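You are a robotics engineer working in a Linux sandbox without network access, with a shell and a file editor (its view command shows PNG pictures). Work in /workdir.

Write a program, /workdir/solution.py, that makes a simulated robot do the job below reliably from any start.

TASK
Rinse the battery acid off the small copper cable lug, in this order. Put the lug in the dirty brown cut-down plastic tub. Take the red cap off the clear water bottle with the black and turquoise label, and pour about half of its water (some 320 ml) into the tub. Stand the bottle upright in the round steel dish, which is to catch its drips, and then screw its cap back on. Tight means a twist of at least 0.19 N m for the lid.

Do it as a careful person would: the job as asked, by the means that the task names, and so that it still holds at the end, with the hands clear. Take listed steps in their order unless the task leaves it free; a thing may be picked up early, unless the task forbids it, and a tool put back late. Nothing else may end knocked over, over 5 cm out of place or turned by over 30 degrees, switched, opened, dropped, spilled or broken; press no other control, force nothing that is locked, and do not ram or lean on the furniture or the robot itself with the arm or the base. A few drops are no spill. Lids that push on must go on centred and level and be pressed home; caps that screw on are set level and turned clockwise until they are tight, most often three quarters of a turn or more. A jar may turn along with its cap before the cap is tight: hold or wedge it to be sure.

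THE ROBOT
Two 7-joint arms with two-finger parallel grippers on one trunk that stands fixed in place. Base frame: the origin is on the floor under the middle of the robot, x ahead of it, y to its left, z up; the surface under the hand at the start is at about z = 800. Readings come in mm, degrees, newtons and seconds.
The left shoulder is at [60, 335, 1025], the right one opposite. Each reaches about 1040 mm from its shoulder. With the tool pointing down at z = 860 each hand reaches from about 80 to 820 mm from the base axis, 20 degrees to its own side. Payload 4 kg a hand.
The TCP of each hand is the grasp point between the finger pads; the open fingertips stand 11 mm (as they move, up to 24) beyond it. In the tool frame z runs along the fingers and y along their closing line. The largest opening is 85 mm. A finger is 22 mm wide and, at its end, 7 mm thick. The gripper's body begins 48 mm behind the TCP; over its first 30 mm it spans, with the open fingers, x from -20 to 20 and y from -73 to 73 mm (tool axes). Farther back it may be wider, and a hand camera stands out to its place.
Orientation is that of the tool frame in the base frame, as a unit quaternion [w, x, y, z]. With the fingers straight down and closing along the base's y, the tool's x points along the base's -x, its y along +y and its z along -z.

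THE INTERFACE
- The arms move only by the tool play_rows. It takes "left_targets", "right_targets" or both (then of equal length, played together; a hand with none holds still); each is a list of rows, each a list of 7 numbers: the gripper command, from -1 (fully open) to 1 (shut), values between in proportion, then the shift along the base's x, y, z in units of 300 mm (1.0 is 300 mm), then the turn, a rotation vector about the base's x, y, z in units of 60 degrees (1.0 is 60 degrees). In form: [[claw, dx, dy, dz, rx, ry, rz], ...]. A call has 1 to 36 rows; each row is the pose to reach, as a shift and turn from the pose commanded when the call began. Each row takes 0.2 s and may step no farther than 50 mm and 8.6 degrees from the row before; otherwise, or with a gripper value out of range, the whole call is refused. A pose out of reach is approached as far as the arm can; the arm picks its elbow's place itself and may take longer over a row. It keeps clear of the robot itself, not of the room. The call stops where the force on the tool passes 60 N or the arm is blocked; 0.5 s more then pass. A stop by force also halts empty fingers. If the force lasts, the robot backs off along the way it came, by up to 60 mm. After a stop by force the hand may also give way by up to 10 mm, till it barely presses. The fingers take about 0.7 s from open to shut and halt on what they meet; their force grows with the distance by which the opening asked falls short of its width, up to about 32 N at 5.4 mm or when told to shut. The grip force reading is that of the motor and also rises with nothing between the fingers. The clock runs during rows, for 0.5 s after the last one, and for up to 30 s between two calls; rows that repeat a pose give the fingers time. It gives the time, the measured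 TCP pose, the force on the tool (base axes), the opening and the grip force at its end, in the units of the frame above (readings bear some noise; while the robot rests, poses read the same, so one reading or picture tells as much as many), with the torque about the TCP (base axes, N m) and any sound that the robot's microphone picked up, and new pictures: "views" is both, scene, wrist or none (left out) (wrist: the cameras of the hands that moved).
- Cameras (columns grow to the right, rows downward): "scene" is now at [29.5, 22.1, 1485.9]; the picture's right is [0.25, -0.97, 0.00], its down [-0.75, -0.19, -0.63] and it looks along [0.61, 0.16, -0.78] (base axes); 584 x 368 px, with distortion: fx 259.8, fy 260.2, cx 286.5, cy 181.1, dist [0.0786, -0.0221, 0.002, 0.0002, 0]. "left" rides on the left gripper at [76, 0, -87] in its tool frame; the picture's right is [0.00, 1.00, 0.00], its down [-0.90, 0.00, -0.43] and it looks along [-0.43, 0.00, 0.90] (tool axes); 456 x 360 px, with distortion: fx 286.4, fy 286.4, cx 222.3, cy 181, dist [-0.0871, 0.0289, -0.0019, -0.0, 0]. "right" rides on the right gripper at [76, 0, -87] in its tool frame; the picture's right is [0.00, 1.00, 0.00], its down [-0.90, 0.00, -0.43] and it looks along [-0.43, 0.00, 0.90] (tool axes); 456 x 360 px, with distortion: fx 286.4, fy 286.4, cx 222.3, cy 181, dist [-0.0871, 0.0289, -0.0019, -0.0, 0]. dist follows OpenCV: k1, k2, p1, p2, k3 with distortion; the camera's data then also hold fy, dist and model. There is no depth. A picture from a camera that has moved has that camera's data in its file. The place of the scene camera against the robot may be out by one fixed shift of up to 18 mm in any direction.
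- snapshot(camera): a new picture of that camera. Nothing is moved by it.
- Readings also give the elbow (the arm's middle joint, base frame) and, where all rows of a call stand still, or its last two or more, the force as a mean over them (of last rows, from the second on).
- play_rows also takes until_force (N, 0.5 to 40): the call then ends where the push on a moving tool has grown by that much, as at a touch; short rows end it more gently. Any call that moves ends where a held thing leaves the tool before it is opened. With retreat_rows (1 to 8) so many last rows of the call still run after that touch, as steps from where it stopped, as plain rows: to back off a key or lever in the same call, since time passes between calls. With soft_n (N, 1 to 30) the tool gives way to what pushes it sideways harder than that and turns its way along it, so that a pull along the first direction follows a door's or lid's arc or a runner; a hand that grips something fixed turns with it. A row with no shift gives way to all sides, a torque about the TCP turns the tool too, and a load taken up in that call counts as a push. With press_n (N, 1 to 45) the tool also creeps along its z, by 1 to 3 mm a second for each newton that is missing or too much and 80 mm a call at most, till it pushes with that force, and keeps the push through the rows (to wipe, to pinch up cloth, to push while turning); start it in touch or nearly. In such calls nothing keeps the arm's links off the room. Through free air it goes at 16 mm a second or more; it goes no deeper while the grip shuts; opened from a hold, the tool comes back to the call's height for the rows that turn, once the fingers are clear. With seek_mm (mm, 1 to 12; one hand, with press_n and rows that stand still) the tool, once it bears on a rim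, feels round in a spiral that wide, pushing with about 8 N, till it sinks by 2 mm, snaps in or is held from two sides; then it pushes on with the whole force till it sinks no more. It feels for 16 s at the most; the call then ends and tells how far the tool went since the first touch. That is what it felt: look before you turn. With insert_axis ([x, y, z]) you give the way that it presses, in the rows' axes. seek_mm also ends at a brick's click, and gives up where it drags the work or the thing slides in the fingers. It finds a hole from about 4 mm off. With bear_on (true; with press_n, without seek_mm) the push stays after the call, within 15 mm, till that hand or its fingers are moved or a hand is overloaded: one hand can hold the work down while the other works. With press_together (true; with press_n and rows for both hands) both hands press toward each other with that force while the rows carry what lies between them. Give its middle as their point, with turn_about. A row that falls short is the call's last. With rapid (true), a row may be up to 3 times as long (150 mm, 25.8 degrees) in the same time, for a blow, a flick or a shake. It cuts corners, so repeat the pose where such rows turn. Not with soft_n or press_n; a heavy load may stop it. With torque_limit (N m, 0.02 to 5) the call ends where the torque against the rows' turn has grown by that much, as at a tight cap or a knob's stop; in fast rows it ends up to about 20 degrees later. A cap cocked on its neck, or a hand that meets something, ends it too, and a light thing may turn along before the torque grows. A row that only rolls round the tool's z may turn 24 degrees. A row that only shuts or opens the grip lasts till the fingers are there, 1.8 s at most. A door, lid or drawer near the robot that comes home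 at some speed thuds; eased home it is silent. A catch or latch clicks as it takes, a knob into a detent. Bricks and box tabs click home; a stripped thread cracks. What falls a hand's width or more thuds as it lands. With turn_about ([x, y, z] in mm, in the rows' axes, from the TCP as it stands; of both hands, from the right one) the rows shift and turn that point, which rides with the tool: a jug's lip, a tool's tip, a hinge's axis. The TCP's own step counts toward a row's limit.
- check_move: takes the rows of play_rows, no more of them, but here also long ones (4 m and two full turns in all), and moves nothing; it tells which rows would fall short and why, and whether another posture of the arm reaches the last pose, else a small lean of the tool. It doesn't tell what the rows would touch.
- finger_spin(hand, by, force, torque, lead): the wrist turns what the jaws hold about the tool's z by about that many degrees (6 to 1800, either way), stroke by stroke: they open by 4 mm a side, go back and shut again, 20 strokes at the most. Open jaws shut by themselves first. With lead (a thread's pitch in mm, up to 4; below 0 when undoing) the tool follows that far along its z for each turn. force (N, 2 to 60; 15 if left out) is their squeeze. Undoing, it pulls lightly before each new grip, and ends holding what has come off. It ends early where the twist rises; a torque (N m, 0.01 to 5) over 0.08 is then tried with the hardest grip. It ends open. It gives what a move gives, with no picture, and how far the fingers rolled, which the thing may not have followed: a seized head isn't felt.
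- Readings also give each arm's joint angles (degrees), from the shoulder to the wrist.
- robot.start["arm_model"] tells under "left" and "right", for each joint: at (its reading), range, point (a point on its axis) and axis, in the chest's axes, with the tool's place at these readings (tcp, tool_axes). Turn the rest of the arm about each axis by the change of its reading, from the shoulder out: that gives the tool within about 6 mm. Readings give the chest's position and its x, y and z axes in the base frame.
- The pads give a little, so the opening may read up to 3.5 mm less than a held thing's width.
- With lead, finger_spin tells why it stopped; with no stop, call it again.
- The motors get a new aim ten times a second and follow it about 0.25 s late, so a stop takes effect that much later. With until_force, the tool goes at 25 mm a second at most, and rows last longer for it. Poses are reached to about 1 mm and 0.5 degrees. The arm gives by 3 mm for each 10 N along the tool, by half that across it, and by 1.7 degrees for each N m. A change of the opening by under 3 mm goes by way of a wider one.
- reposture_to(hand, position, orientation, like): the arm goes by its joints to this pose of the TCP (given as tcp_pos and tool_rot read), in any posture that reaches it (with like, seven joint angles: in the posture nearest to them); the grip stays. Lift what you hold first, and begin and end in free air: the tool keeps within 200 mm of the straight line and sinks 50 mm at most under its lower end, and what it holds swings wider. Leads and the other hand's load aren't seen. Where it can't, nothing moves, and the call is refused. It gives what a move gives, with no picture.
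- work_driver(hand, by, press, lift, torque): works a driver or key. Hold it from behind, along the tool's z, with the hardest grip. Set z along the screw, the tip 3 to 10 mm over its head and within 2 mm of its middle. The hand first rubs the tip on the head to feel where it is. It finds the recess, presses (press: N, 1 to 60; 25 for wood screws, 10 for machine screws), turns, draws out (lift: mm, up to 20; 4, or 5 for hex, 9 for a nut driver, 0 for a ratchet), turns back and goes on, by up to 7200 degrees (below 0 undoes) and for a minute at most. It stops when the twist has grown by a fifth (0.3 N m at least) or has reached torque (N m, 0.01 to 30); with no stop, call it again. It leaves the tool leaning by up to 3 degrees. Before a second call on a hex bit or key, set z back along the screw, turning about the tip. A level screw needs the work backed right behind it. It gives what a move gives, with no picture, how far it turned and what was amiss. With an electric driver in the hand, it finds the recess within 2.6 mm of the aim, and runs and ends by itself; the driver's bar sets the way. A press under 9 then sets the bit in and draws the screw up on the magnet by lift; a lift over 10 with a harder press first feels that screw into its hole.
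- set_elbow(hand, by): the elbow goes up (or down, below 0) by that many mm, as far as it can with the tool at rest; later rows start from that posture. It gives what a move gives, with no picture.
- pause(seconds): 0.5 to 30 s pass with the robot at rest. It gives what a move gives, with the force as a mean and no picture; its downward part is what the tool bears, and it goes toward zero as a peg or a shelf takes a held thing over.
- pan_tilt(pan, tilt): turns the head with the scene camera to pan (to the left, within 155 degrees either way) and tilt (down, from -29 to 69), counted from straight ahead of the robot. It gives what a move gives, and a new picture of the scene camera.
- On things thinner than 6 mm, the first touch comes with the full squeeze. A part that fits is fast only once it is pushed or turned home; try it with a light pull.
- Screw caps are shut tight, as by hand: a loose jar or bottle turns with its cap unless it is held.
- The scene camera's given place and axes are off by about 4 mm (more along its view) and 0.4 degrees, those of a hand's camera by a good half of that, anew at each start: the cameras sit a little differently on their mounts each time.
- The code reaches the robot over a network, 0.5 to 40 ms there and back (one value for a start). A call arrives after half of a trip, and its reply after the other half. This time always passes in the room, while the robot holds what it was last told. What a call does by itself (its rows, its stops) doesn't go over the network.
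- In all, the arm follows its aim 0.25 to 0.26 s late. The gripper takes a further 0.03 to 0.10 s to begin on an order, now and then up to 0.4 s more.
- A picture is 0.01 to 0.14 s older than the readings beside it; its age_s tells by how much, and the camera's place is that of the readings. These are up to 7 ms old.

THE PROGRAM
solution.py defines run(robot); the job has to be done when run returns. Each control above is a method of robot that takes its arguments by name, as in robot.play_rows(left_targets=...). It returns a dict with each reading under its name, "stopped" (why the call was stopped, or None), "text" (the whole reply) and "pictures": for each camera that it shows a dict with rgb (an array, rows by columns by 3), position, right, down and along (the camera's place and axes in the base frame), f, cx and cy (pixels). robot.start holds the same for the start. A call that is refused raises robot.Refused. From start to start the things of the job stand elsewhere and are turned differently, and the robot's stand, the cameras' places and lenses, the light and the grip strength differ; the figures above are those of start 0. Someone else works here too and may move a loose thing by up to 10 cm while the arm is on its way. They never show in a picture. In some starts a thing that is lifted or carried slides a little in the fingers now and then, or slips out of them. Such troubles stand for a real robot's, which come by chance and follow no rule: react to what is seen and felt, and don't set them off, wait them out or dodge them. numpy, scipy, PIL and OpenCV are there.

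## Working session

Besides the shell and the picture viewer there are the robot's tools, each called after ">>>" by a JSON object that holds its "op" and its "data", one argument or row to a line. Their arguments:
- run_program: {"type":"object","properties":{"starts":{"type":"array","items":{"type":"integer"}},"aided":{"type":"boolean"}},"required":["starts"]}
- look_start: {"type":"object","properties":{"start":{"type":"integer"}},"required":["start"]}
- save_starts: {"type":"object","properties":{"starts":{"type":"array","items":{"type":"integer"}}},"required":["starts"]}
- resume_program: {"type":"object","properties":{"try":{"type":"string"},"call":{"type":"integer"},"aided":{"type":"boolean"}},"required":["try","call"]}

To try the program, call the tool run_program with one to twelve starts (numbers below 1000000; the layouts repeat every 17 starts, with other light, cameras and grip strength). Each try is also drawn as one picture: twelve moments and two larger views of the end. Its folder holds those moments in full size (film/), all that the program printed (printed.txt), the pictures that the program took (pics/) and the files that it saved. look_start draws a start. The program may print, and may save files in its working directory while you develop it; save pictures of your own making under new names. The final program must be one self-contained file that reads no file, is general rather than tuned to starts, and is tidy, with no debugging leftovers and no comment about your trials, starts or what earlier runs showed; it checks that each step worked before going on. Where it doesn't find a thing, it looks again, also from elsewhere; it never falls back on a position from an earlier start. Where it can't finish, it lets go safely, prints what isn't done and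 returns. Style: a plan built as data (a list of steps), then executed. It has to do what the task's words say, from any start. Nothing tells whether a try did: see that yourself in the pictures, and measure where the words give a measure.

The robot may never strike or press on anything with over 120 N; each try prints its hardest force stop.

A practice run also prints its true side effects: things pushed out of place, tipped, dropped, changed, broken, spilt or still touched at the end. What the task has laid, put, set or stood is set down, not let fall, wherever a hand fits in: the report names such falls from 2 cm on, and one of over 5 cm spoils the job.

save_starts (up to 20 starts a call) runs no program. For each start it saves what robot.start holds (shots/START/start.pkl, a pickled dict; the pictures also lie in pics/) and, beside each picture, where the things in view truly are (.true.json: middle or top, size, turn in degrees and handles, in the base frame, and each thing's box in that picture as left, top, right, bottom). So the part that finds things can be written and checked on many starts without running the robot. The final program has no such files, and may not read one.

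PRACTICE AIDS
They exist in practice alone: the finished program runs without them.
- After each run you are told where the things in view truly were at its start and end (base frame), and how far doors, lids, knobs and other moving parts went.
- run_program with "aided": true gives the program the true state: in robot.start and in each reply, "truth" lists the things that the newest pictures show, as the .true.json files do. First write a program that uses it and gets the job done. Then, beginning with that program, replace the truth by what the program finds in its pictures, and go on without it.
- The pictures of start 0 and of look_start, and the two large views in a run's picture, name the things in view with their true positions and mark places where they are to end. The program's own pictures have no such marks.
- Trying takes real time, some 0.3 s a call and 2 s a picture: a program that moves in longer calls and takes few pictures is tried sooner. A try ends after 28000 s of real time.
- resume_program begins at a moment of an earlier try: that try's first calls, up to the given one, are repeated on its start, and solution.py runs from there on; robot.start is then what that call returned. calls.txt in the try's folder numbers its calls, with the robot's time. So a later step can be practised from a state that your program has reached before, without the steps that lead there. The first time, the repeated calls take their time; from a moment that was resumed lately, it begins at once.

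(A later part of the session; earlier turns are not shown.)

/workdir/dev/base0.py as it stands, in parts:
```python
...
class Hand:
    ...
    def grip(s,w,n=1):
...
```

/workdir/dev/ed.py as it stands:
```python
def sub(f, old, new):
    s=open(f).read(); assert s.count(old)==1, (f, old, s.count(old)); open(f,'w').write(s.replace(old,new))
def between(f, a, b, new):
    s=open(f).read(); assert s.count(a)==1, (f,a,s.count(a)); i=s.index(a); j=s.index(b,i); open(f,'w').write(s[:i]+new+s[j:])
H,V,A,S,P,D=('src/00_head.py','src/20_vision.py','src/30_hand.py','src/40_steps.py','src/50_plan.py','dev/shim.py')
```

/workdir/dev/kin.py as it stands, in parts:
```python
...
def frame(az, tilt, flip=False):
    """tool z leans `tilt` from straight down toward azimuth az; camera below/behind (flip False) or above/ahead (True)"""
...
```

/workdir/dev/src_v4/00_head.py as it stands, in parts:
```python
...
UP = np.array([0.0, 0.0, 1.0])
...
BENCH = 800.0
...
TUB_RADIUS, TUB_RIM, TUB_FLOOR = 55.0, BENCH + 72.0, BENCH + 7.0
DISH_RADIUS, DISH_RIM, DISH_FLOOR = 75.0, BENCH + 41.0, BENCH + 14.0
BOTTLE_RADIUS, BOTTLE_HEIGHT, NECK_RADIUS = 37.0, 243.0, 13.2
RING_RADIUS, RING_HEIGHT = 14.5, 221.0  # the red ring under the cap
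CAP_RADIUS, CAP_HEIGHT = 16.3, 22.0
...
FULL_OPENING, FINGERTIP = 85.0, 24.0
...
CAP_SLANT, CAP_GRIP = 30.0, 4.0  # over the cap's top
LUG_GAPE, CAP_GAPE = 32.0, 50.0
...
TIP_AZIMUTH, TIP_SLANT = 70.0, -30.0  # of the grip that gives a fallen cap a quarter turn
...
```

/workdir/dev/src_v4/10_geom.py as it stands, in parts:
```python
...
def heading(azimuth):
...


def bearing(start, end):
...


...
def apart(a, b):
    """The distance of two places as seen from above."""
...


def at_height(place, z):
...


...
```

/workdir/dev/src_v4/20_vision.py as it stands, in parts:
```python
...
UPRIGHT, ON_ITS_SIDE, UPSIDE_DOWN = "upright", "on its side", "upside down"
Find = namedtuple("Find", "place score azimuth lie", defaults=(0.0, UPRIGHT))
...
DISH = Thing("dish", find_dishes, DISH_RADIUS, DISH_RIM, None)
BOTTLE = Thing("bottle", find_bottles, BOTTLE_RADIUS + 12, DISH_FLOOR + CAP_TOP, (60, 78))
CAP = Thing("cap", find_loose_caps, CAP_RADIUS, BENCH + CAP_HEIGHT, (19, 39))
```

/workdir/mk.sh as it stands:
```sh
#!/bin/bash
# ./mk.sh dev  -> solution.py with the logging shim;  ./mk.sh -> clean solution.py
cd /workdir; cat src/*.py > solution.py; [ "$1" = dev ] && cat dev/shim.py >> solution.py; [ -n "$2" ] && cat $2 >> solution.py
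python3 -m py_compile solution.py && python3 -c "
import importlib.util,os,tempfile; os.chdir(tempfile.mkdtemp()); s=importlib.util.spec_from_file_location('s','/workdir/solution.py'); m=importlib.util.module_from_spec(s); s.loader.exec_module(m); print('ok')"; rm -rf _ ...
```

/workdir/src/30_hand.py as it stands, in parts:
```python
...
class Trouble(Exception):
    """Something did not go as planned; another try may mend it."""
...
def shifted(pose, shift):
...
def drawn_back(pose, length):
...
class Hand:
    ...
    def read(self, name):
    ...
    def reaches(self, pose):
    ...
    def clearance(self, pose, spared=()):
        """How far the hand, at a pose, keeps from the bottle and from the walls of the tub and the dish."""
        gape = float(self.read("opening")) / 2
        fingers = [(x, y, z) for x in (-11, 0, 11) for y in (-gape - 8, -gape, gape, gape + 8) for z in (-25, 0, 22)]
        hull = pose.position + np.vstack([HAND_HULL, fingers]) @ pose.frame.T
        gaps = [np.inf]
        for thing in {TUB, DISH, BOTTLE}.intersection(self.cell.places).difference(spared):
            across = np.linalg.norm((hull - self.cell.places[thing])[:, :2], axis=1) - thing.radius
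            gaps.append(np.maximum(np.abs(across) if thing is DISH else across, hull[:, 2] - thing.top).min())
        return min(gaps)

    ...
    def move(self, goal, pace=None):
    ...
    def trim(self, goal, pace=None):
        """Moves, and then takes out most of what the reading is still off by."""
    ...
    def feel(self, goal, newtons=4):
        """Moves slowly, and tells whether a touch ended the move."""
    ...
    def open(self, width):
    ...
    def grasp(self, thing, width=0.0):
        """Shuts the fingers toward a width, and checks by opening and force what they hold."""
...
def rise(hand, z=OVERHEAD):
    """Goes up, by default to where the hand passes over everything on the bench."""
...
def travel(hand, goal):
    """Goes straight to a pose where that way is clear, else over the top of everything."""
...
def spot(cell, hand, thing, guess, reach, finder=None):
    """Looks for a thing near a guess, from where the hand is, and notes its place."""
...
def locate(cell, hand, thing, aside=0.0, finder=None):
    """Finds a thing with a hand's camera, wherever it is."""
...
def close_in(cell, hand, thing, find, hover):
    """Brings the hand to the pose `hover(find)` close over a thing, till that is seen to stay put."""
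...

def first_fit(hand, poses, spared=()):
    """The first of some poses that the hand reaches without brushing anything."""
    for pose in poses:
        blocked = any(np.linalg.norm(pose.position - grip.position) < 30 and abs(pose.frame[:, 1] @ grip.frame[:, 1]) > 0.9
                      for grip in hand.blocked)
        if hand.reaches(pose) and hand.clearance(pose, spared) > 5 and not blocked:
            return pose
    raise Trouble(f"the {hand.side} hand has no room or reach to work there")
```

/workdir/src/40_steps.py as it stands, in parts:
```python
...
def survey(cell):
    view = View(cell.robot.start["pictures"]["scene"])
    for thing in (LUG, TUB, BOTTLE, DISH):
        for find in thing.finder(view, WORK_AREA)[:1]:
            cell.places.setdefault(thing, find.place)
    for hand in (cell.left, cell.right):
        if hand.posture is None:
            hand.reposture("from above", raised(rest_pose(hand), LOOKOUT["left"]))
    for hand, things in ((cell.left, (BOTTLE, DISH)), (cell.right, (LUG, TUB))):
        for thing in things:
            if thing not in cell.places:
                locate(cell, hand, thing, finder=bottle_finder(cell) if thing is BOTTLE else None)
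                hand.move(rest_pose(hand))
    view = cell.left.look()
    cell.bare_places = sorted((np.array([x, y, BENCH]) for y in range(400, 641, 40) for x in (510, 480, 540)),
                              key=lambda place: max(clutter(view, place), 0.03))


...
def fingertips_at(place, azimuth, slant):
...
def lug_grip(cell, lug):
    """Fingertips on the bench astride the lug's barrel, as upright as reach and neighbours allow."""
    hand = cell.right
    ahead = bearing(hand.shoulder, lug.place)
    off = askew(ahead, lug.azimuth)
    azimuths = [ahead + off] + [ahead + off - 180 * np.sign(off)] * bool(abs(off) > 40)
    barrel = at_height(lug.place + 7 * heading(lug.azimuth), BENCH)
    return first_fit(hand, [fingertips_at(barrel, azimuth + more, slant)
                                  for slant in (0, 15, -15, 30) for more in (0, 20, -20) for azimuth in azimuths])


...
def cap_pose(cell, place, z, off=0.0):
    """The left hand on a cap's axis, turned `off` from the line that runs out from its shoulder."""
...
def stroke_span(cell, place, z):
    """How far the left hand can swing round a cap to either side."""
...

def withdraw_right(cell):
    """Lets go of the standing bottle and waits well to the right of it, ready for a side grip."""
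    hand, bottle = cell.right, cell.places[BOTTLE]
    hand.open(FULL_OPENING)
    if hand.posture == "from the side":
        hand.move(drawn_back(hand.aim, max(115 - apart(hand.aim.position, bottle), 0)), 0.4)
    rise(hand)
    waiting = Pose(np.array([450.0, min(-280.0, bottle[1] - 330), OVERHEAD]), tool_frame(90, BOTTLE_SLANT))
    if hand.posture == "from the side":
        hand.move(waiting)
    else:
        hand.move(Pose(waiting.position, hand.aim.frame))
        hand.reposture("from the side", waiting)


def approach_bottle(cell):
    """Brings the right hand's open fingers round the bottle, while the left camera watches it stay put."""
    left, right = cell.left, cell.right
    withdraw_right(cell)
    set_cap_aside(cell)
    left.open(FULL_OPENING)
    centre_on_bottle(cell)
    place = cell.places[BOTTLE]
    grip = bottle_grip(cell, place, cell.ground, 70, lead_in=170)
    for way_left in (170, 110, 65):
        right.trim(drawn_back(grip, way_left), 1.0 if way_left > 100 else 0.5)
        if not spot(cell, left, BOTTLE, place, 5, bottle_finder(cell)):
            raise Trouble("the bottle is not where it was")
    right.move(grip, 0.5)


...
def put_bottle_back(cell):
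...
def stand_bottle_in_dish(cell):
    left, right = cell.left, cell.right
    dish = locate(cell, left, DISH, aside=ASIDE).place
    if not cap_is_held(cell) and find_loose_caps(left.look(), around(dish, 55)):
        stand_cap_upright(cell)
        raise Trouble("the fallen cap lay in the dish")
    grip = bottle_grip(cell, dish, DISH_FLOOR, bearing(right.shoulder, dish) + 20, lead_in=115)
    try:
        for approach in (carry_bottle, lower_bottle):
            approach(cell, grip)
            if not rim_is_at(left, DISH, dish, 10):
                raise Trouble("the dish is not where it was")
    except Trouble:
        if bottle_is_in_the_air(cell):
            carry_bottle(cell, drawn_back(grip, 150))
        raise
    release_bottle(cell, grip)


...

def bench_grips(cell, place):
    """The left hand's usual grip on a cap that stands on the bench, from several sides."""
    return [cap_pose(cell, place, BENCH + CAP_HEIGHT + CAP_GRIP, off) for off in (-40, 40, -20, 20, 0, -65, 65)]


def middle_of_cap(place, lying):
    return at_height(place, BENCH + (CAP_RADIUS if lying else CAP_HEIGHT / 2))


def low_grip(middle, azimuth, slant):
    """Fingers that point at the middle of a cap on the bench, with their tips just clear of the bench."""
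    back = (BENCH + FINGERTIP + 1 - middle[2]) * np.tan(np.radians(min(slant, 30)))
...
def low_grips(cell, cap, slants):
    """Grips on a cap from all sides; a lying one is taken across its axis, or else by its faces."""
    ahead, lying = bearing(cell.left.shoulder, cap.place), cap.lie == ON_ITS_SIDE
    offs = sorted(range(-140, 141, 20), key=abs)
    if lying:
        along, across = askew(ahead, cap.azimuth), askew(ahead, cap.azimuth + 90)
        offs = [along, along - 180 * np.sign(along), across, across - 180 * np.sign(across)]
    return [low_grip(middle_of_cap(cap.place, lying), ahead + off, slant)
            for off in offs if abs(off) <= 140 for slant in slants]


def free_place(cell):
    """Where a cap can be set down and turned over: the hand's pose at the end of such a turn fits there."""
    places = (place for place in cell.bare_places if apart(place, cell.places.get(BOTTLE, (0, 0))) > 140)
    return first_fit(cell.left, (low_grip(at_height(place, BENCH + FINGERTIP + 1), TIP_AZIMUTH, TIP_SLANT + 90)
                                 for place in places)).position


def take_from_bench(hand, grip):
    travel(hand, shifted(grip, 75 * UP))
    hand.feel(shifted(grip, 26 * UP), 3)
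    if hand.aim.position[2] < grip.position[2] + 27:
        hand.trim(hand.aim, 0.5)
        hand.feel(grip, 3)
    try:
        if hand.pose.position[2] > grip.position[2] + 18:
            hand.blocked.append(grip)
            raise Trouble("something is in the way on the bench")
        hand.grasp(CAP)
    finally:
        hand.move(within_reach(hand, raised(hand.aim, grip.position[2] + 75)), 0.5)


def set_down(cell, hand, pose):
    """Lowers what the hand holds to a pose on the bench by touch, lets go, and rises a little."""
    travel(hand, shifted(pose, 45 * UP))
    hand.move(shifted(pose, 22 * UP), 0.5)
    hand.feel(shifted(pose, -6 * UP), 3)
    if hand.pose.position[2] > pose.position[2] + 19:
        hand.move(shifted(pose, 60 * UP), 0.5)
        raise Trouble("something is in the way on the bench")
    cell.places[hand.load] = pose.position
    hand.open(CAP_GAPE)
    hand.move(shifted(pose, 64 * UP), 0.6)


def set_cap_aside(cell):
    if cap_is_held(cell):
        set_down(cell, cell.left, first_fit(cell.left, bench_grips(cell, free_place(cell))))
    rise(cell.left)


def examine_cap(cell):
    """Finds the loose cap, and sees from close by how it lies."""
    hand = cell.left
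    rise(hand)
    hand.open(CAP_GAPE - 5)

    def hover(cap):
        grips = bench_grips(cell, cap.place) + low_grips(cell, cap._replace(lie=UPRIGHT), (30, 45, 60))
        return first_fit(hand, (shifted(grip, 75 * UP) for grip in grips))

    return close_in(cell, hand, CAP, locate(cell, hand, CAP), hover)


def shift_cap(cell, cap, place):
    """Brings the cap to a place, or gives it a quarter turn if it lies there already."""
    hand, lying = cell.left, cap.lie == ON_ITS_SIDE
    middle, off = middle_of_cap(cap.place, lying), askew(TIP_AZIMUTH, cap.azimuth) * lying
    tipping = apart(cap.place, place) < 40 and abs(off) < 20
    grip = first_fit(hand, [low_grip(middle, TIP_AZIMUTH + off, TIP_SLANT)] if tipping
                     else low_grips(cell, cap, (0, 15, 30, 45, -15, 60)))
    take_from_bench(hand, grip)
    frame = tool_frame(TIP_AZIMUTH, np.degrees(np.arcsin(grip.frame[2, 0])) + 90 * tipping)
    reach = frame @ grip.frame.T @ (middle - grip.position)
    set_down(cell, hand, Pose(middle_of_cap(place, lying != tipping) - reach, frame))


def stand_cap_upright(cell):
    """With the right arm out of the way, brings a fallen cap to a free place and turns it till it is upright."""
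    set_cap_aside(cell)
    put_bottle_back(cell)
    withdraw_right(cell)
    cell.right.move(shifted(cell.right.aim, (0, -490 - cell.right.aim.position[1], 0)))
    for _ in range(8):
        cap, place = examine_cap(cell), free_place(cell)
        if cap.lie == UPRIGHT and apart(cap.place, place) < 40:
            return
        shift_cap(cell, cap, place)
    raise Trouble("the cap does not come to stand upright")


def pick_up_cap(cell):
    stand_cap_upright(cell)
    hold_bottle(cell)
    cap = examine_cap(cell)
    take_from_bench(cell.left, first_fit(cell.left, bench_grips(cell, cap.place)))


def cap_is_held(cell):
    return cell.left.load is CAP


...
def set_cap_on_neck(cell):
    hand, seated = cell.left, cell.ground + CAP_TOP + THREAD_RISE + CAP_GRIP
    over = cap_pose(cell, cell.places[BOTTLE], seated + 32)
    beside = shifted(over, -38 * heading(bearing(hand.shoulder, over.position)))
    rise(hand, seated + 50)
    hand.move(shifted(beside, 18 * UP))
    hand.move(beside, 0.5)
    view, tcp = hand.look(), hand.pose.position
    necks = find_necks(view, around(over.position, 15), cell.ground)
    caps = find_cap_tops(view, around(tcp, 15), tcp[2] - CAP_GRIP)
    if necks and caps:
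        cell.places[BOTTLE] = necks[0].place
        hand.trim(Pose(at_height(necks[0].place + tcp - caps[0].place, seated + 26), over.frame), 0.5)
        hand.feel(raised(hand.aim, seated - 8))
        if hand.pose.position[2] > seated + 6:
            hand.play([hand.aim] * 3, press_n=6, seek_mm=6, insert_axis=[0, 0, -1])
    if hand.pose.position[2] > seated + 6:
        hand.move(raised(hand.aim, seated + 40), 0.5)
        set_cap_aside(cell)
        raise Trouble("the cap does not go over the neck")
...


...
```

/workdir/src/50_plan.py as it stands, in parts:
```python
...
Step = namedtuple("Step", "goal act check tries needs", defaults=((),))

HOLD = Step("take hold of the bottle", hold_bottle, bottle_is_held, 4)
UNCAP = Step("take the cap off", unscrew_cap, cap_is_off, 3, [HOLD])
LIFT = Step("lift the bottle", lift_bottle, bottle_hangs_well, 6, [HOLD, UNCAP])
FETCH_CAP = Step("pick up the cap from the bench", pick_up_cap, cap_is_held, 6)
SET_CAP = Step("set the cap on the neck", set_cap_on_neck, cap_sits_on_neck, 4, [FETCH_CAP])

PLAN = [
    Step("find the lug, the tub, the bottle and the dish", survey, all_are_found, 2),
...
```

View /workdir/view/a.png

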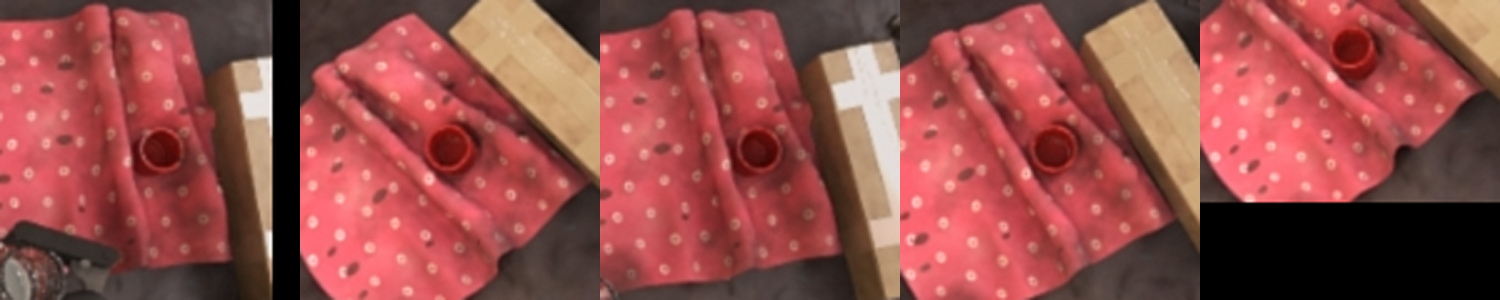

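```bash
cd /workdir && cp -r src dev/src_v4b && python3 - <<'E'
exec(open('dev/ed.py').read())
sub(H,"DISH_RADIUS, DISH_RIM, DISH_FLOOR = 75.0, BENCH + 41.0, BENCH + 14.0\n",
      "DISH_RADIUS, DISH_RIM, DISH_FLOOR = 75.0, BENCH + 41.0, BENCH + 14.0\nDISH_FLARE = 0.44  # how much its wall leans outward\n")
sub(A,'''        fingers = [(x, y, z) for x in (-11, 0, 11) for y in (-gape - 8, -gape, gape, gape + 8) for z in (-25, 0, 22)]
''','''        fingers = [(x, y, z) for x in (-11, 0, 11) for y in (-gape - 8, -gape, gape, gape + 8) for z in range(-26, 23, 8)]
''')
sub(A,'''            gaps.append(np.maximum(np.abs(across) if thing is DISH else across, hull[:, 2] - thing.top).min())
''','''            above = hull[:, 2] - thing.top
            if thing is DISH:
                across = np.abs(across - DISH_FLARE * np.minimum(above, 0))
            gaps.append(np.maximum(across, above).min())
''')
between(A,'def first_fit(','    raise Trouble(f"the {hand.side} hand has no room','''def alike(grip, other):
    return np.linalg.norm(grip.position - other.position) < 30 and abs(grip.frame[:, 1] @ other.frame[:, 1]) > 0.9


def first_fit(hand, poses, spared=()):
    """The first of some poses that the hand reaches with room to spare, or else with any room at all."""
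    poses = [pose for pose in poses if hand.reaches(pose) and not any(alike(pose, grip) for grip in hand.blocked)]
    for room in (6, 1):
        for pose in poses:
            if min(hand.clearance(drawn_back(pose, back), spared) for back in (0, 30)) > room:
                return pose
''')
sub(S,"for y in range(400, 641, 40)","for y in range(400, 721, 40)")
sub(S,'''    return first_fit(hand, [fingertips_at(barrel, azimuth + more, slant)
                                  for slant''','''    return first_fit(hand, [fingertips_at(barrel, azimuth + more, slant)
                            for slant''')
sub(S,'''def withdraw_right(cell):''','''def withdraw_right(cell, y=-280.0):''')
sub(S,"min(-280.0, bottle[1] - 330)","min(y, bottle[1] - 330)")
sub(S,'''    if not cap_is_held(cell) and find_loose_caps''','''    if not cap_was_set_aside(cell) and find_loose_caps''')
between(S,'def bench_grips(','def middle_of_cap(','''def bench_grips(cell, place):
    """The left hand's usual grip on a cap that stands on the bench, from several sides."""
    return [cap_pose(cell, place, BENCH + CAP_HEIGHT + CAP_GRIP, off) for off in (-40, -20, 0, 20, 40, -65, 65)]


def beside_neck(cell, z, off):
    """The left hand to the left of the bottle's top. The cap leaves and comes this way, over open bench."""
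    return cap_pose(cell, cell.places[BOTTLE] + 110 * heading(90), z, off)


''')
sub(S,'''        offs = [along, along - 180 * np.sign(along), across, across - 180 * np.sign(across)]
''','''        offs = [off - flip * np.sign(off) + skew for skew in (0, 20, -20) for off in (along, across) for flip in (0, 180)]
''')
between(S,'def free_place(','def set_down(','''def free_place(cell):
    """Where a cap can be set down and turned over: the hand's pose at the end of such a turn fits there."""
    places = (place for place in cell.bare_places if place[1] > cell.places.get(BOTTLE, (0, 0))[1] + 140)
    return first_fit(cell.left, (low_grip(at_height(place, BENCH + FINGERTIP + 1), TIP_AZIMUTH, TIP_SLANT + 90)
                                 for place in places)).position


def take_from_bench(hand, grip):
    """Feels its way to a grip on the cap along the fingers' own line, and takes the cap up."""
    hover = drawn_back(grip, 60)
    travel(hand, shifted(hover, 20 * UP))
    hand.move(hover, 0.5)
    if not hand.feel(drawn_back(grip, 28), 3):
        hand.trim(hand.aim, 0.5)
        hand.feel(grip, 3)
    try:
        if np.linalg.norm(hand.pose.position - grip.position) > 12:
            hand.blocked.append(grip)
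            raise Trouble("something is in the way on the bench")
        hand.grasp(CAP)
    finally:
        hand.move(shifted(drawn_back(grip, 35), 10 * UP), 0.4)
        rise(hand, grip.position[2] + 75)


''')
between(S,'def set_cap_aside(','def shift_cap(','''def set_cap_aside(cell):
    hand = cell.left
    if cap_is_held(cell):
        if apart(hand.aim.position, cell.places[BOTTLE]) < 60:
            hand.move(beside_neck(cell, hand.aim.position[2], 0))
        set_down(cell, hand, first_fit(hand, bench_grips(cell, free_place(cell))))


def left_hand_is_empty(cell):
    return cell.left.load is None


def cap_was_set_aside(cell):
    return any(apart(cell.places[CAP], place) < 40 for place in cell.bare_places)


def over_cap(cell, cap):
    """A pose from which the left camera has a close look at a cap on the bench."""
    grips = bench_grips(cell, cap.place) + low_grips(cell, cap._replace(lie=UPRIGHT), (30, 45, 60))
    return first_fit(cell.left, (shifted(grip, 75 * UP) for grip in grips))


def cap_stands_ready(cell):
    if not cap_was_set_aside(cell):
        return False
    hand, place = cell.left, cell.places[CAP]
    hand.open(CAP_GAPE)
    travel(hand, over_cap(cell, Find(place, 0)))
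    cap = spot(cell, hand, CAP, place, 40)
    return cap is not None and cap.lie == UPRIGHT


''')
between(S,'def stand_cap_upright(','def cap_is_held(','''def stand_cap_upright(cell):
    """With the right arm out of the way, brings a stray cap to a free place and turns it till it is upright."""
    hand = cell.left
    put_bottle_back(cell)
    withdraw_right(cell, y=-490.0)
    for _ in range(8):
        rise(hand)
        hand.open(CAP_GAPE - 5)
        cap = close_in(cell, hand, CAP, locate(cell, hand, CAP), lambda cap: over_cap(cell, cap))
        place = free_place(cell)
        if cap.lie == UPRIGHT and apart(cap.place, place) < 40:
            return
        shift_cap(cell, cap, place)
    raise Trouble("the cap does not come to stand upright")


def pick_up_cap(cell):
    if not cap_stands_ready(cell):
        raise Trouble("the cap is not where it was")
    take_from_bench(cell.left, first_fit(cell.left, bench_grips(cell, cell.places[CAP])))


''')
sub(S,'''    over = cap_pose(cell, cell.places[BOTTLE], seated + 32)
    beside = shifted(over, -38 * heading(bearing(hand.shoulder, over.position)))
    rise(hand, seated + 50)
    hand.move(shifted(beside, 18 * UP))
    hand.move(beside, 0.5)
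''','''    off = -stroke_span(cell, cell.places[BOTTLE], seated + 32)
    over = cap_pose(cell, cell.places[BOTTLE], seated + 32, off)
    travel(hand, beside_neck(cell, seated + 32, off))
    hand.move(shifted(over, -38 * heading(bearing(hand.shoulder, over.position) + off)))
''')
sub(S,'''    withdraw_right(cell)
    set_cap_aside(cell)
    left.open(FULL_OPENING)
''','''    set_cap_aside(cell)
    rise(left)
    withdraw_right(cell)
    left.open(FULL_OPENING)
''')
between(P,'HOLD = Step(','PLAN = [','''HOLD = Step("take hold of the bottle", hold_bottle, bottle_is_held, 4)
LIFT = Step("lift the bottle", lift_bottle, bottle_hangs_well, 6, [HOLD])
READY_CAP = Step("stand the cap upright at a free place", stand_cap_upright, cap_stands_ready, 4)
FETCH_CAP = Step("pick up the cap", pick_up_cap, cap_is_held, 4, [READY_CAP, HOLD])
SET_CAP = Step("set the cap on the neck", set_cap_on_neck, cap_sits_on_neck, 4, [FETCH_CAP])

''')
sub(P,'''    UNCAP,
    LIFT,
''','''    Step("take the cap off", unscrew_cap, cap_is_off, 3, [HOLD]),
    Step("set the cap down", set_cap_aside, left_hand_is_empty, 3),
    LIFT,
''')
E
grep -n "rise(cell.left\|set_cap_aside\|examine_cap" src/*.py; ./mk.sh dev
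```

```text
src/40_steps.py:102:    rise(cell.left)
src/40_steps.py:164:    set_cap_aside(cell)
src/40_steps.py:240:        rise(cell.left, LOOKOUT["left"])
src/40_steps.py:463:def set_cap_aside(cell):
src/40_steps.py:553:        set_cap_aside(cell)
src/40_steps.py:582:        set_cap_aside(cell)
src/40_steps.py:598:    rise(cell.left)
src/40_steps.py:613:        set_cap_aside(cell)
src/40_steps.py:615:    rise(cell.left, LOOKOUT["left"])
src/50_plan.py:19:    Step("set the cap down", set_cap_aside, left_hand_is_empty, 3),
ok
```

```bash
cd /workdir && python3 - <<'E'
exec(open('dev/ed.py').read())
sub(S,'''    return any(apart(cell.places[CAP], place) < 40 for place in cell.bare_places)
''','''    cap = None if cap_is_held(cell) else cell.places.get(CAP)
    return cap is not None and any(apart(cap, place) < 40 for place in cell.bare_places)
''')
sub(S,'''    hand = cell.left
    put_bottle_back(cell)
    withdraw_right(cell, y=-490.0)''','''    hand = cell.left
    set_cap_aside(cell)
    put_bottle_back(cell)
    withdraw_right(cell, y=-490.0)''')
E
./mk.sh dev
```

```text
ok
```

>>> {"op": "run_program", "data": {
  "starts": [2,4,7,10,14,16,29,30],
  "aided": true
}}

```text
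start 2: the program ran to its end; ended at 414 s after 233 calls; force stops 0; side effects: spilled 239 ml or g; something was spilt; picture: runs/020_start2/film.png
truly, at the start (base frame, mm): cable lug middle [407.0, -317.0, 805.0], turned 176.0 degrees; cut-down tub middle [427.0, -41.0, 837.0], turned 105.0 degrees; deionised water bottle middle [469.0, 171.0, 921.0], turned -103.0 degrees; dish top [712.0, 148.0, 814.0], turned 100.0 degrees; lid middle [469.0, 171.0, 1035.0], turned -103.0 degrees
truly, at the end (base frame, mm): cable lug middle [439.0, -49.0, 809.0], turned -134.0 degrees; cut-down tub middle [434.0, -56.0, 837.0], turned 114.0 degrees; deionised water bottle middle [325.0, -59.0, 123.0], turned -152.0 degrees; dish top [712.0, 148.0, 814.0], turned 100.0 degrees; scrap of emery cloth middle [712.0, -365.0, 806.0], its own corners [[696.0, -322.0, 805.0], [692.0, -407.0, 807.0], [729.0, -408.0, 806.0], [732.0, -324.0, 807.0]], 94% lying open; carbon brush middle [728.0, -458.0, 811.0], turned -80.0 degrees; carbon brush middle [740.0, -422.0, 811.0], turned 10.0 degrees; lid middle [479.0, 521.0, 811.0], turned 154.0 degrees; keeper sleeve middle [758.0, -498.0, 813.0], turned -90.0 degrees; solenoid plunger middle [771.0, -355.0, 813.0], turned -80.0 degrees; starter armature middle [791.0, -260.0, 834.0], turned -131.0 degrees
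truly, parts that move: centre plate turns from 0 (shut) to 360 (open) degrees: 0 at the start, 0 to 0 on the way, 0 at the end; shift fork turns from 0 (shut) to 22 (open) degrees: -0 at the start, -0 to -0 on the way, -0 at the end; drive pinion slides from 0 (shut) to 15 (open) mm: -0 at the start, -0 to -0 on the way, -0 at the end; tester switch turns from -18 (shut) to 18 (open) degrees: -17.9 at the start, -17.9 to -17.9 on the way, -17.9 at the end; spray trigger turns from 0 (shut) to 16 (open) degrees: -0 at the start, -0 to -0 on the way, -0 at the end
Tried to pour half of the water into the tub, but the bottle slipped out of the fingers.
Tried to take hold of the bottle, but the bottle is nowhere to be seen.
Tried to take hold of the bottle, but the bottle is nowhere to be seen.
Tried to take hold of the bottle, but the bottle is nowhere to be seen.
Tried to take hold of the bottle, but the bottle is nowhere to be seen.
Not done: pour half of the water into the tub; stand the bottle in the dish; take hold of the bottle; set the cap on the neck; screw the cap tight; take the hands away.

start 4: the program ran to its end; ended at 287 s after 175 calls; force stops 0; side effects: none; picture: runs/020_start4/film.png
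truly, at the start (base frame, mm): cable lug middle [430.0, -231.0, 805.0], turned -175.0 degrees; cut-down tub middle [485.0, 76.0, 837.0], turned 175.0 degrees; deionised water bottle middle [511.0, 273.0, 921.0], turned -53.0 degrees; dish top [740.0, 77.0, 815.0], turned 60.0 degrees; lid middle [511.0, 273.0, 1035.0], turned -53.0 degrees
truly, at the end (base frame, mm): cut-down tub middle [485.0, 76.0, 837.0], turned 175.0 degrees; deionised water bottle middle [737.0, 84.0, 936.0], turned -73.0 degrees; dish top [742.0, 77.0, 815.0], turned 58.0 degrees; lid middle [735.0, 85.0, 1050.0], turned -127.0 degrees; steel parts dish middle [741.0, 77.0, 822.0], turned 58.0 degrees; scrap of emery cloth middle [762.0, -365.0, 806.0], its own corners [[746.0, -322.0, 805.0], [742.0, -407.0, 807.0], [779.0, -408.0, 806.0], [782.0, -324.0, 807.0]], 94% lying open
truly, parts that move: tester switch turns from -18 (shut) to 18 (open) degrees: -17.9 at the start, -17.9 to -17.9 on the way, -17.9 at the end; shift fork turns from 0 (shut) to 22 (open) degrees: -0 at the start, -0 to -0 on the way, -0 at the end; drive pinion slides from 0 (shut) to 15 (open) mm: -0 at the start, -0 to -0 on the way, -0 at the end; centre plate turns from 0 (shut) to 360 (open) degrees: 0 at the start, 0 to 0 on the way, 0 at the end; growler switch turns from -18 (shut) to 18 (open) degrees: -17.9 at the start, -17.9 to -17.9 on the way, -17.9 at the end
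About 337 ml are in the tub.
The cap took 265 degrees and a twist of 0.73 N m.
The job is done.

start 7: the program ran to its end; ended at 132 s after 72 calls; force stops 0; side effects: battery water/cap is still touched; picture: runs/020_start7/film.png
truly, at the start (base frame, mm): cable lug middle [360.0, -52.0, 805.0], turned 112.0 degrees; cut-down tub middle [465.0, -331.0, 837.0], turned 51.0 degrees; deionised water bottle middle [448.0, 395.0, 921.0], turned -172.0 degrees; dish top [623.0, 40.0, 815.0], turned -34.0 degrees; lid middle [448.0, 395.0, 1035.0], turned -172.0 degrees
truly, at the end (base frame, mm): cut-down tub middle [465.0, -330.0, 837.0], turned 51.0 degrees; deionised water bottle middle [447.0, 397.0, 921.0], turned -172.0 degrees; dish top [623.0, 40.0, 815.0], turned -34.0 degrees; lid middle [447.0, 507.0, 1083.0], turned 93.0 degrees; new carbon brush middle [670.0, 510.0, 807.0], turned -90.0 degrees; new carbon brush middle [670.0, 465.0, 807.0], turned -70.0 degrees; new carbon brush middle [670.0, 420.0, 807.0], turned -50.0 degrees; starter armature middle [741.0, -310.0, 834.0], turned -131.0 degrees; scrap of emery cloth middle [662.0, -415.0, 806.0], its own corners [[646.0, -372.0, 805.0], [642.0, -457.0, 807.0], [679.0, -458.0, 806.0], [682.0, -374.0, 807.0]], 94% lying open; taped carton middle [705.0, -187.0, 818.0], turned -89.0 degrees; shift fork middle [767.0, -288.0, 868.0], turned to -0.0 degrees (shut 0.0, open 22.0); centre plate middle [757.0, -291.0, 839.0], turned to 0.0 degrees (shut 0.0, open 360.0); 30 amp fuse link middle [735.0, 490.0, 804.0], turned -78.0 degrees; solenoid plunger middle [722.0, -405.0, 813.0], turned -80.0 degrees; tester switch middle [668.0, 282.0, 824.0], turned to -17.9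 degrees (shut -18.0, open 18.0); 50 amp fuse link middle [735.0, 430.0, 804.0], turned -108.0 degrees
truly, parts that move: centre plate turns from 0 (shut) to 360 (open) degrees: 0 at the start, 0 to 0 on the way, 0 at the end; drive pinion slides from 0 (shut) to 15 (open) mm: -0 at the start, -0 to -0 on the way, -0 at the end; tester switch turns from -18 (shut) to 18 (open) degrees: -17.9 at the start, -17.9 to -17.9 on the way, -17.9 at the end; vice jaw slides from 0 (shut) to 80 (open) mm: 0 at the start, 0 to 0 on the way, 0 at the end; shift fork turns from 0 (shut) to 22 (open) degrees: -0 at the start, -0 to -0 on the way, -0 at the end
Tried to set the cap down, but the left hand has no room or reach to work there.
Tried to set the cap down, but the left hand has no room or reach to work there.
Tried to set the cap down, but the left hand has no room or reach to work there.
Tried to let go, but the left hand has no room or reach to work there.
Not done: set the cap down; lift the bottle; pour half of the water into the tub; stand the bottle in the dish; take hold of the bottle; set the cap on the neck; screw the cap tight; take the hands away.

start 10: the program ran to its end; ended at 291 s after 172 calls; force stops 0; side effects: none; picture: runs/020_start10/film.png
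truly, at the start (base frame, mm): cable lug middle [462.0, -367.0, 805.0], turned -41.0 degrees; cut-down tub middle [533.0, 68.0, 837.0], turned -101.0 degrees; deionised water bottle middle [427.0, 232.0, 921.0], turned 32.0 degrees; dish top [721.0, 177.0, 814.0], turned -50.0 degrees; lid middle [427.0, 232.0, 1035.0], turned 32.0 degrees
truly, at the end (base frame, mm): cut-down tub middle [535.0, 66.0, 837.0], turned -101.0 degrees; deionised water bottle middle [723.0, 177.0, 935.0], turned 7.0 degrees; dish top [721.0, 177.0, 814.0], turned -49.0 degrees; lid middle [723.0, 177.0, 1049.0], turned -36.0 degrees; steel parts dish middle [721.0, 177.0, 821.0], turned -49.0 degrees; scrap of emery cloth middle [762.0, -315.0, 806.0], its own corners [[746.0, -272.0, 805.0], [742.0, -357.0, 807.0], [779.0, -358.0, 806.0], [782.0, -274.0, 807.0]], 94% lying open
truly, parts that move: tester switch turns from -18 (shut) to 18 (open) degrees: -17.9 at the start, -17.9 to -17.9 on the way, -17.9 at the end; growler switch turns from -18 (shut) to 18 (open) degrees: -17.9 at the start, -17.9 to -17.9 on the way, -17.9 at the end; drive pinion slides from 0 (shut) to 15 (open) mm: -0 at the start, -0 to -0 on the way, -0 at the end
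About 320 ml are in the tub.
The cap took 265 degrees and a twist of 0.66 N m.
The job is done.

start 14: the program ran to its end; ended at 294 s after 174 calls; force stops 0; side effects: none; picture: runs/020_start14/film.png
truly, at the start (base frame, mm): cable lug middle [389.0, 57.0, 805.0], turned 42.0 degrees; cut-down tub middle [496.0, -33.0, 837.0], turned 21.0 degrees; deionised water bottle middle [372.0, 371.0, 921.0], turned -60.0 degrees; dish top [604.0, 228.0, 814.0], turned 111.0 degrees; lid middle [372.0, 371.0, 1035.0], turned -60.0 degrees; steel parts dish middle [604.0, 228.0, 821.0], turned 111.0 degrees; tester switch middle [668.0, 382.0, 824.0], turned to -17.9 degrees (shut -18.0, open 18.0)
truly, at the end (base frame, mm): cut-down tub middle [495.0, -32.0, 837.0], turned 21.0 degrees; deionised water bottle middle [601.0, 233.0, 935.0], turned -70.0 degrees; dish top [604.0, 228.0, 814.0], turned 111.0 degrees; lid middle [601.0, 233.0, 1049.0], turned -147.0 degrees; scrap of emery cloth middle [662.0, -315.0, 806.0], its own corners [[646.0, -272.0, 805.0], [642.0, -357.0, 807.0], [679.0, -358.0, 806.0], [682.0, -274.0, 807.0]], 94% lying open; starter armature middle [741.0, -210.0, 834.0], turned -131.0 degrees; carbon brush middle [690.0, -372.0, 811.0], turned 10.0 degrees; carbon brush middle [678.0, -408.0, 811.0], turned -80.0 degrees; solenoid plunger middle [722.0, -305.0, 813.0], turned -80.0 degrees; shift fork middle [767.0, -188.0, 868.0], turned to -0.0 degrees (shut 0.0, open 22.0); centre plate middle [757.0, -191.0, 839.0], turned to 0.0 degrees (shut 0.0, open 360.0); keeper sleeve middle [708.0, -448.0, 813.0], turned -90.0 degrees; taped carton middle [705.0, -87.0, 818.0], turned -89.0 degrees; steel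 parts dish middle [604.0, 228.0, 821.0], turned 111.0 degrees; rubber ring middle [772.0, -283.0, 806.0], turned -90.0 degrees; drive pinion middle [777.0, -167.0, 834.0], slid to -0.0 (shut 0.0, open 15.0)
truly, parts that move: tester switch turns from -18 (shut) to 18 (open) degrees: -17.9 at the start, -17.9 to -17.9 on the way, -17.9 at the end; shift fork turns from 0 (shut) to 22 (open) degrees: -0 at the start, -0 to -0 on the way, -0 at the end; centre plate turns from 0 (shut) to 360 (open) degrees: 0 at the start, 0 to 0 on the way, 0 at the end; drive pinion slides from 0 (shut) to 15 (open) mm: -0 at the start, -0 to -0 on the way, -0 at the end; growler switch turns from -18 (shut) to 18 (open) degrees: -17.9 at the start, -17.9 to -17.9 on the way, -17.9 at the end; vice jaw slides from 0 (shut) to 80 (open) mm: 0 at the start, 0 to 0 on the way, 0 at the end
About 330 ml are in the tub.
The cap took 264 degrees and a twist of 0.61 N m.
The job is done.

start 16: the program ran to its end; ended at 291 s after 173 calls; force stops 0; side effects: none; picture: runs/020_start16/film.png
truly, at the start (base frame, mm): cable lug middle [591.0, -279.0, 805.0], turned -172.0 degrees; cut-down tub middle [423.0, 149.0, 837.0], turned -167.0 degrees; deionised water bottle middle [547.0, 401.0, 921.0], turned -24.0 degrees; dish top [653.0, 138.0, 814.0], turned 97.0 degrees; lid middle [547.0, 401.0, 1035.0], turned -24.0 degrees; steel parts dish middle [653.0, 138.0, 821.0], turned 97.0 degrees
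truly, at the end (base frame, mm): cut-down tub middle [422.0, 150.0, 837.0], turned -167.0 degrees; deionised water bottle middle [650.0, 143.0, 935.0], turned -34.0 degrees; dish top [653.0, 138.0, 814.0], turned 97.0 degrees; lid middle [650.0, 143.0, 1049.0], turned -120.0 degrees; scrap of emery cloth middle [712.0, -315.0, 806.0], its own corners [[696.0, -272.0, 805.0], [692.0, -357.0, 807.0], [729.0, -358.0, 806.0], [732.0, -274.0, 807.0]], 94% lying open; carbon brush middle [740.0, -372.0, 811.0], turned 10.0 degrees; starter armature middle [791.0, -210.0, 834.0], turned -131.0 degrees; carbon brush middle [728.0, -408.0, 811.0], turned -80.0 degrees; steel parts dish middle [653.0, 138.0, 821.0], turned 97.0 degrees; solenoid plunger middle [771.0, -305.0, 813.0], turned -80.0 degrees; shift fork middle [817.0, -189.0, 868.0], turned to -0.0 degrees (shut 0.0, open 22.0)
truly, parts that move: shift fork turns from 0 (shut) to 22 (open) degrees: -0 at the start, -0 to -0 on the way, -0 at the end; centre plate turns from 0 (shut) to 360 (open) degrees: 0 at the start, 0 to 0 on the way, 0 at the end; drive pinion slides from 0 (shut) to 15 (open) mm: -0 at the start, -0 to -0 on the way, -0 at the end; tester switch turns from -18 (shut) to 18 (open) degrees: -17.9 at the start, -17.9 to -17.9 on the way, -17.9 at the end; growler switch turns from -18 (shut) to 18 (open) degrees: -17.9 at the start, -17.9 to -17.9 on the way, -17.9 at the end; spray trigger turns from 0 (shut) to 16 (open) degrees: -0 at the start, -0 to -0 on the way, -0 at the end
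About 326 ml are in the tub.
The cap took 265 degrees and a twist of 0.60 N m.
The job is done.

start 29: the program ran to its end; ended at 436 s after 282 calls; force stops 0; side effects: none; picture: runs/020_start29/film.png
truly, at the start (base frame, mm): cable lug middle [485.0, -149.0, 805.0], turned -148.0 degrees; cut-down tub middle [417.0, 70.0, 837.0], turned -131.0 degrees; deionised water bottle middle [515.0, 210.0, 921.0], turned 0.0 degrees; dish top [675.0, 279.0, 814.0], turned 95.0 degrees; lid middle [515.0, 210.0, 1035.0], turned 0.0 degrees; tester switch middle [668.0, 382.0, 824.0], turned to -17.9 degrees (shut -18.0, open 18.0); steel parts dish middle [675.0, 279.0, 821.0], turned 95.0 degrees
truly, at the end (base frame, mm): cut-down tub middle [417.0, 70.0, 837.0], turned -131.0 degrees; deionised water bottle middle [675.0, 288.0, 935.0], turned -7.0 degrees; dish top [675.0, 279.0, 814.0], turned 95.0 degrees; lid middle [675.0, 288.0, 1049.0], turned -22.0 degrees; scrap of emery cloth middle [662.0, -315.0, 806.0], its own corners [[646.0, -272.0, 805.0], [642.0, -357.0, 807.0], [679.0, -358.0, 806.0], [682.0, -274.0, 807.0]], 94% lying open; starter armature middle [741.0, -210.0, 834.0], turned -131.0 degrees; carbon brush middle [690.0, -372.0, 811.0], turned 10.0 degrees; carbon brush middle [678.0, -408.0, 811.0], turned -80.0 degrees; solenoid plunger middle [722.0, -305.0, 813.0], turned -80.0 degrees; shift fork middle [767.0, -188.0, 868.0], turned to -0.0 degrees (shut 0.0, open 22.0); centre plate middle [757.0, -191.0, 839.0], turned to 0.0 degrees (shut 0.0, open 360.0); keeper sleeve middle [708.0, -448.0, 813.0], turned -90.0 degrees; tester switch middle [668.0, 382.0, 824.0], turned to -17.9 degrees (shut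 -18.0, open 18.0); taped carton middle [705.0, -87.0, 818.0], turned -89.0 degrees; steel parts dish middle [675.0, 279.0, 821.0], turned 95.0 degrees; drive pinion middle [777.0, -167.0, 834.0], slid to -0.0 (shut 0.0, open 15.0)
truly, parts that move: tester switch turns from -18 (shut) to 18 (open) degrees: -17.9 at the start, -17.9 to -17.9 on the way, -17.9 at the end; shift fork turns from 0 (shut) to 22 (open) degrees: -0 at the start, -0 to -0 on the way, -0 at the end; centre plate turns from 0 (shut) to 360 (open) degrees: 0 at the start, 0 to 0 on the way, 0 at the end; drive pinion slides from 0 (shut) to 15 (open) mm: -0 at the start, -0 to -0 on the way, -0 at the end; growler switch turns from -18 (shut) to 18 (open) degrees: -17.9 at the start, -17.9 to -17.9 on the way, -17.9 at the end
Tried to pour half of the water into the tub, but the bottle has slid in the fingers.
About 319 ml are in the tub.
Tried to set the cap on the neck, but the cap slipped out of the fingers.
The cap took 266 degrees and a twist of 0.52 N m.
The job is done.

start 30: the program ran to its end; ended at 288 s after 170 calls; force stops 0; side effects: none; picture: runs/020_start30/film.png
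truly, at the start (base frame, mm): cable lug middle [502.0, 39.0, 805.0], turned 71.0 degrees; cut-down tub middle [577.0, -142.0, 837.0], turned 170.0 degrees; deionised water bottle middle [479.0, 337.0, 921.0], turned -68.0 degrees; dish top [652.0, 255.0, 814.0], turned 19.0 degrees; lid middle [479.0, 337.0, 1035.0], turned -68.0 degrees; steel parts dish middle [652.0, 255.0, 821.0], turned 19.0 degrees
truly, at the end (base frame, mm): cut-down tub middle [577.0, -143.0, 837.0], turned 171.0 degrees; deionised water bottle middle [658.0, 256.0, 935.0], turned -72.0 degrees; dish top [652.0, 255.0, 814.0], turned 19.0 degrees; lid middle [658.0, 256.0, 1049.0], turned -147.0 degrees; scrap of emery cloth middle [712.0, -365.0, 806.0], its own corners [[696.0, -322.0, 805.0], [692.0, -407.0, 807.0], [729.0, -408.0, 806.0], [732.0, -324.0, 807.0]], 94% lying open; starter armature middle [791.0, -260.0, 834.0], turned -131.0 degrees; steel parts dish middle [652.0, 255.0, 821.0], turned 19.0 degrees; carbon brush middle [740.0, -422.0, 811.0], turned 10.0 degrees; shift fork middle [817.0, -238.0, 868.0], turned to -0.0 degrees (shut 0.0, open 22.0); tester switch middle [718.0, 332.0, 824.0], turned to -17.9 degrees (shut -18.0, open 18.0); taped carton middle [755.0, -137.0, 818.0], turned -89.0 degrees; solenoid plunger middle [772.0, -355.0, 813.0], turned -80.0 degrees; carbon brush middle [728.0, -458.0, 811.0], turned -80.0 degrees; centre plate middle [807.0, -241.0, 839.0], turned to 0.0 degrees (shut 0.0, open 360.0)
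truly, parts that move: shift fork turns from 0 (shut) to 22 (open) degrees: -0 at the start, -0 to -0 on the way, -0 at the end; centre plate turns from 0 (shut) to 360 (open) degrees: 0 at the start, 0 to 0 on the way, 0 at the end; drive pinion slides from 0 (shut) to 15 (open) mm: -0 at the start, -0 to -0 on the way, -0 at the end; tester switch turns from -18 (shut) to 18 (open) degrees: -17.9 at the start, -17.9 to -17.9 on the way, -17.9 at the end; growler switch turns from -18 (shut) to 18 (open) degrees: -17.9 at the start, -17.9 to -17.9 on the way, -17.9 at the end; vice jaw slides from 0 (shut) to 80 (open) mm: 0 at the start, 0 to 0 on the way, 0 at the end
About 326 ml are in the tub.
The cap took 265 degrees and a twist of 0.68 N m.
The job is done.
```

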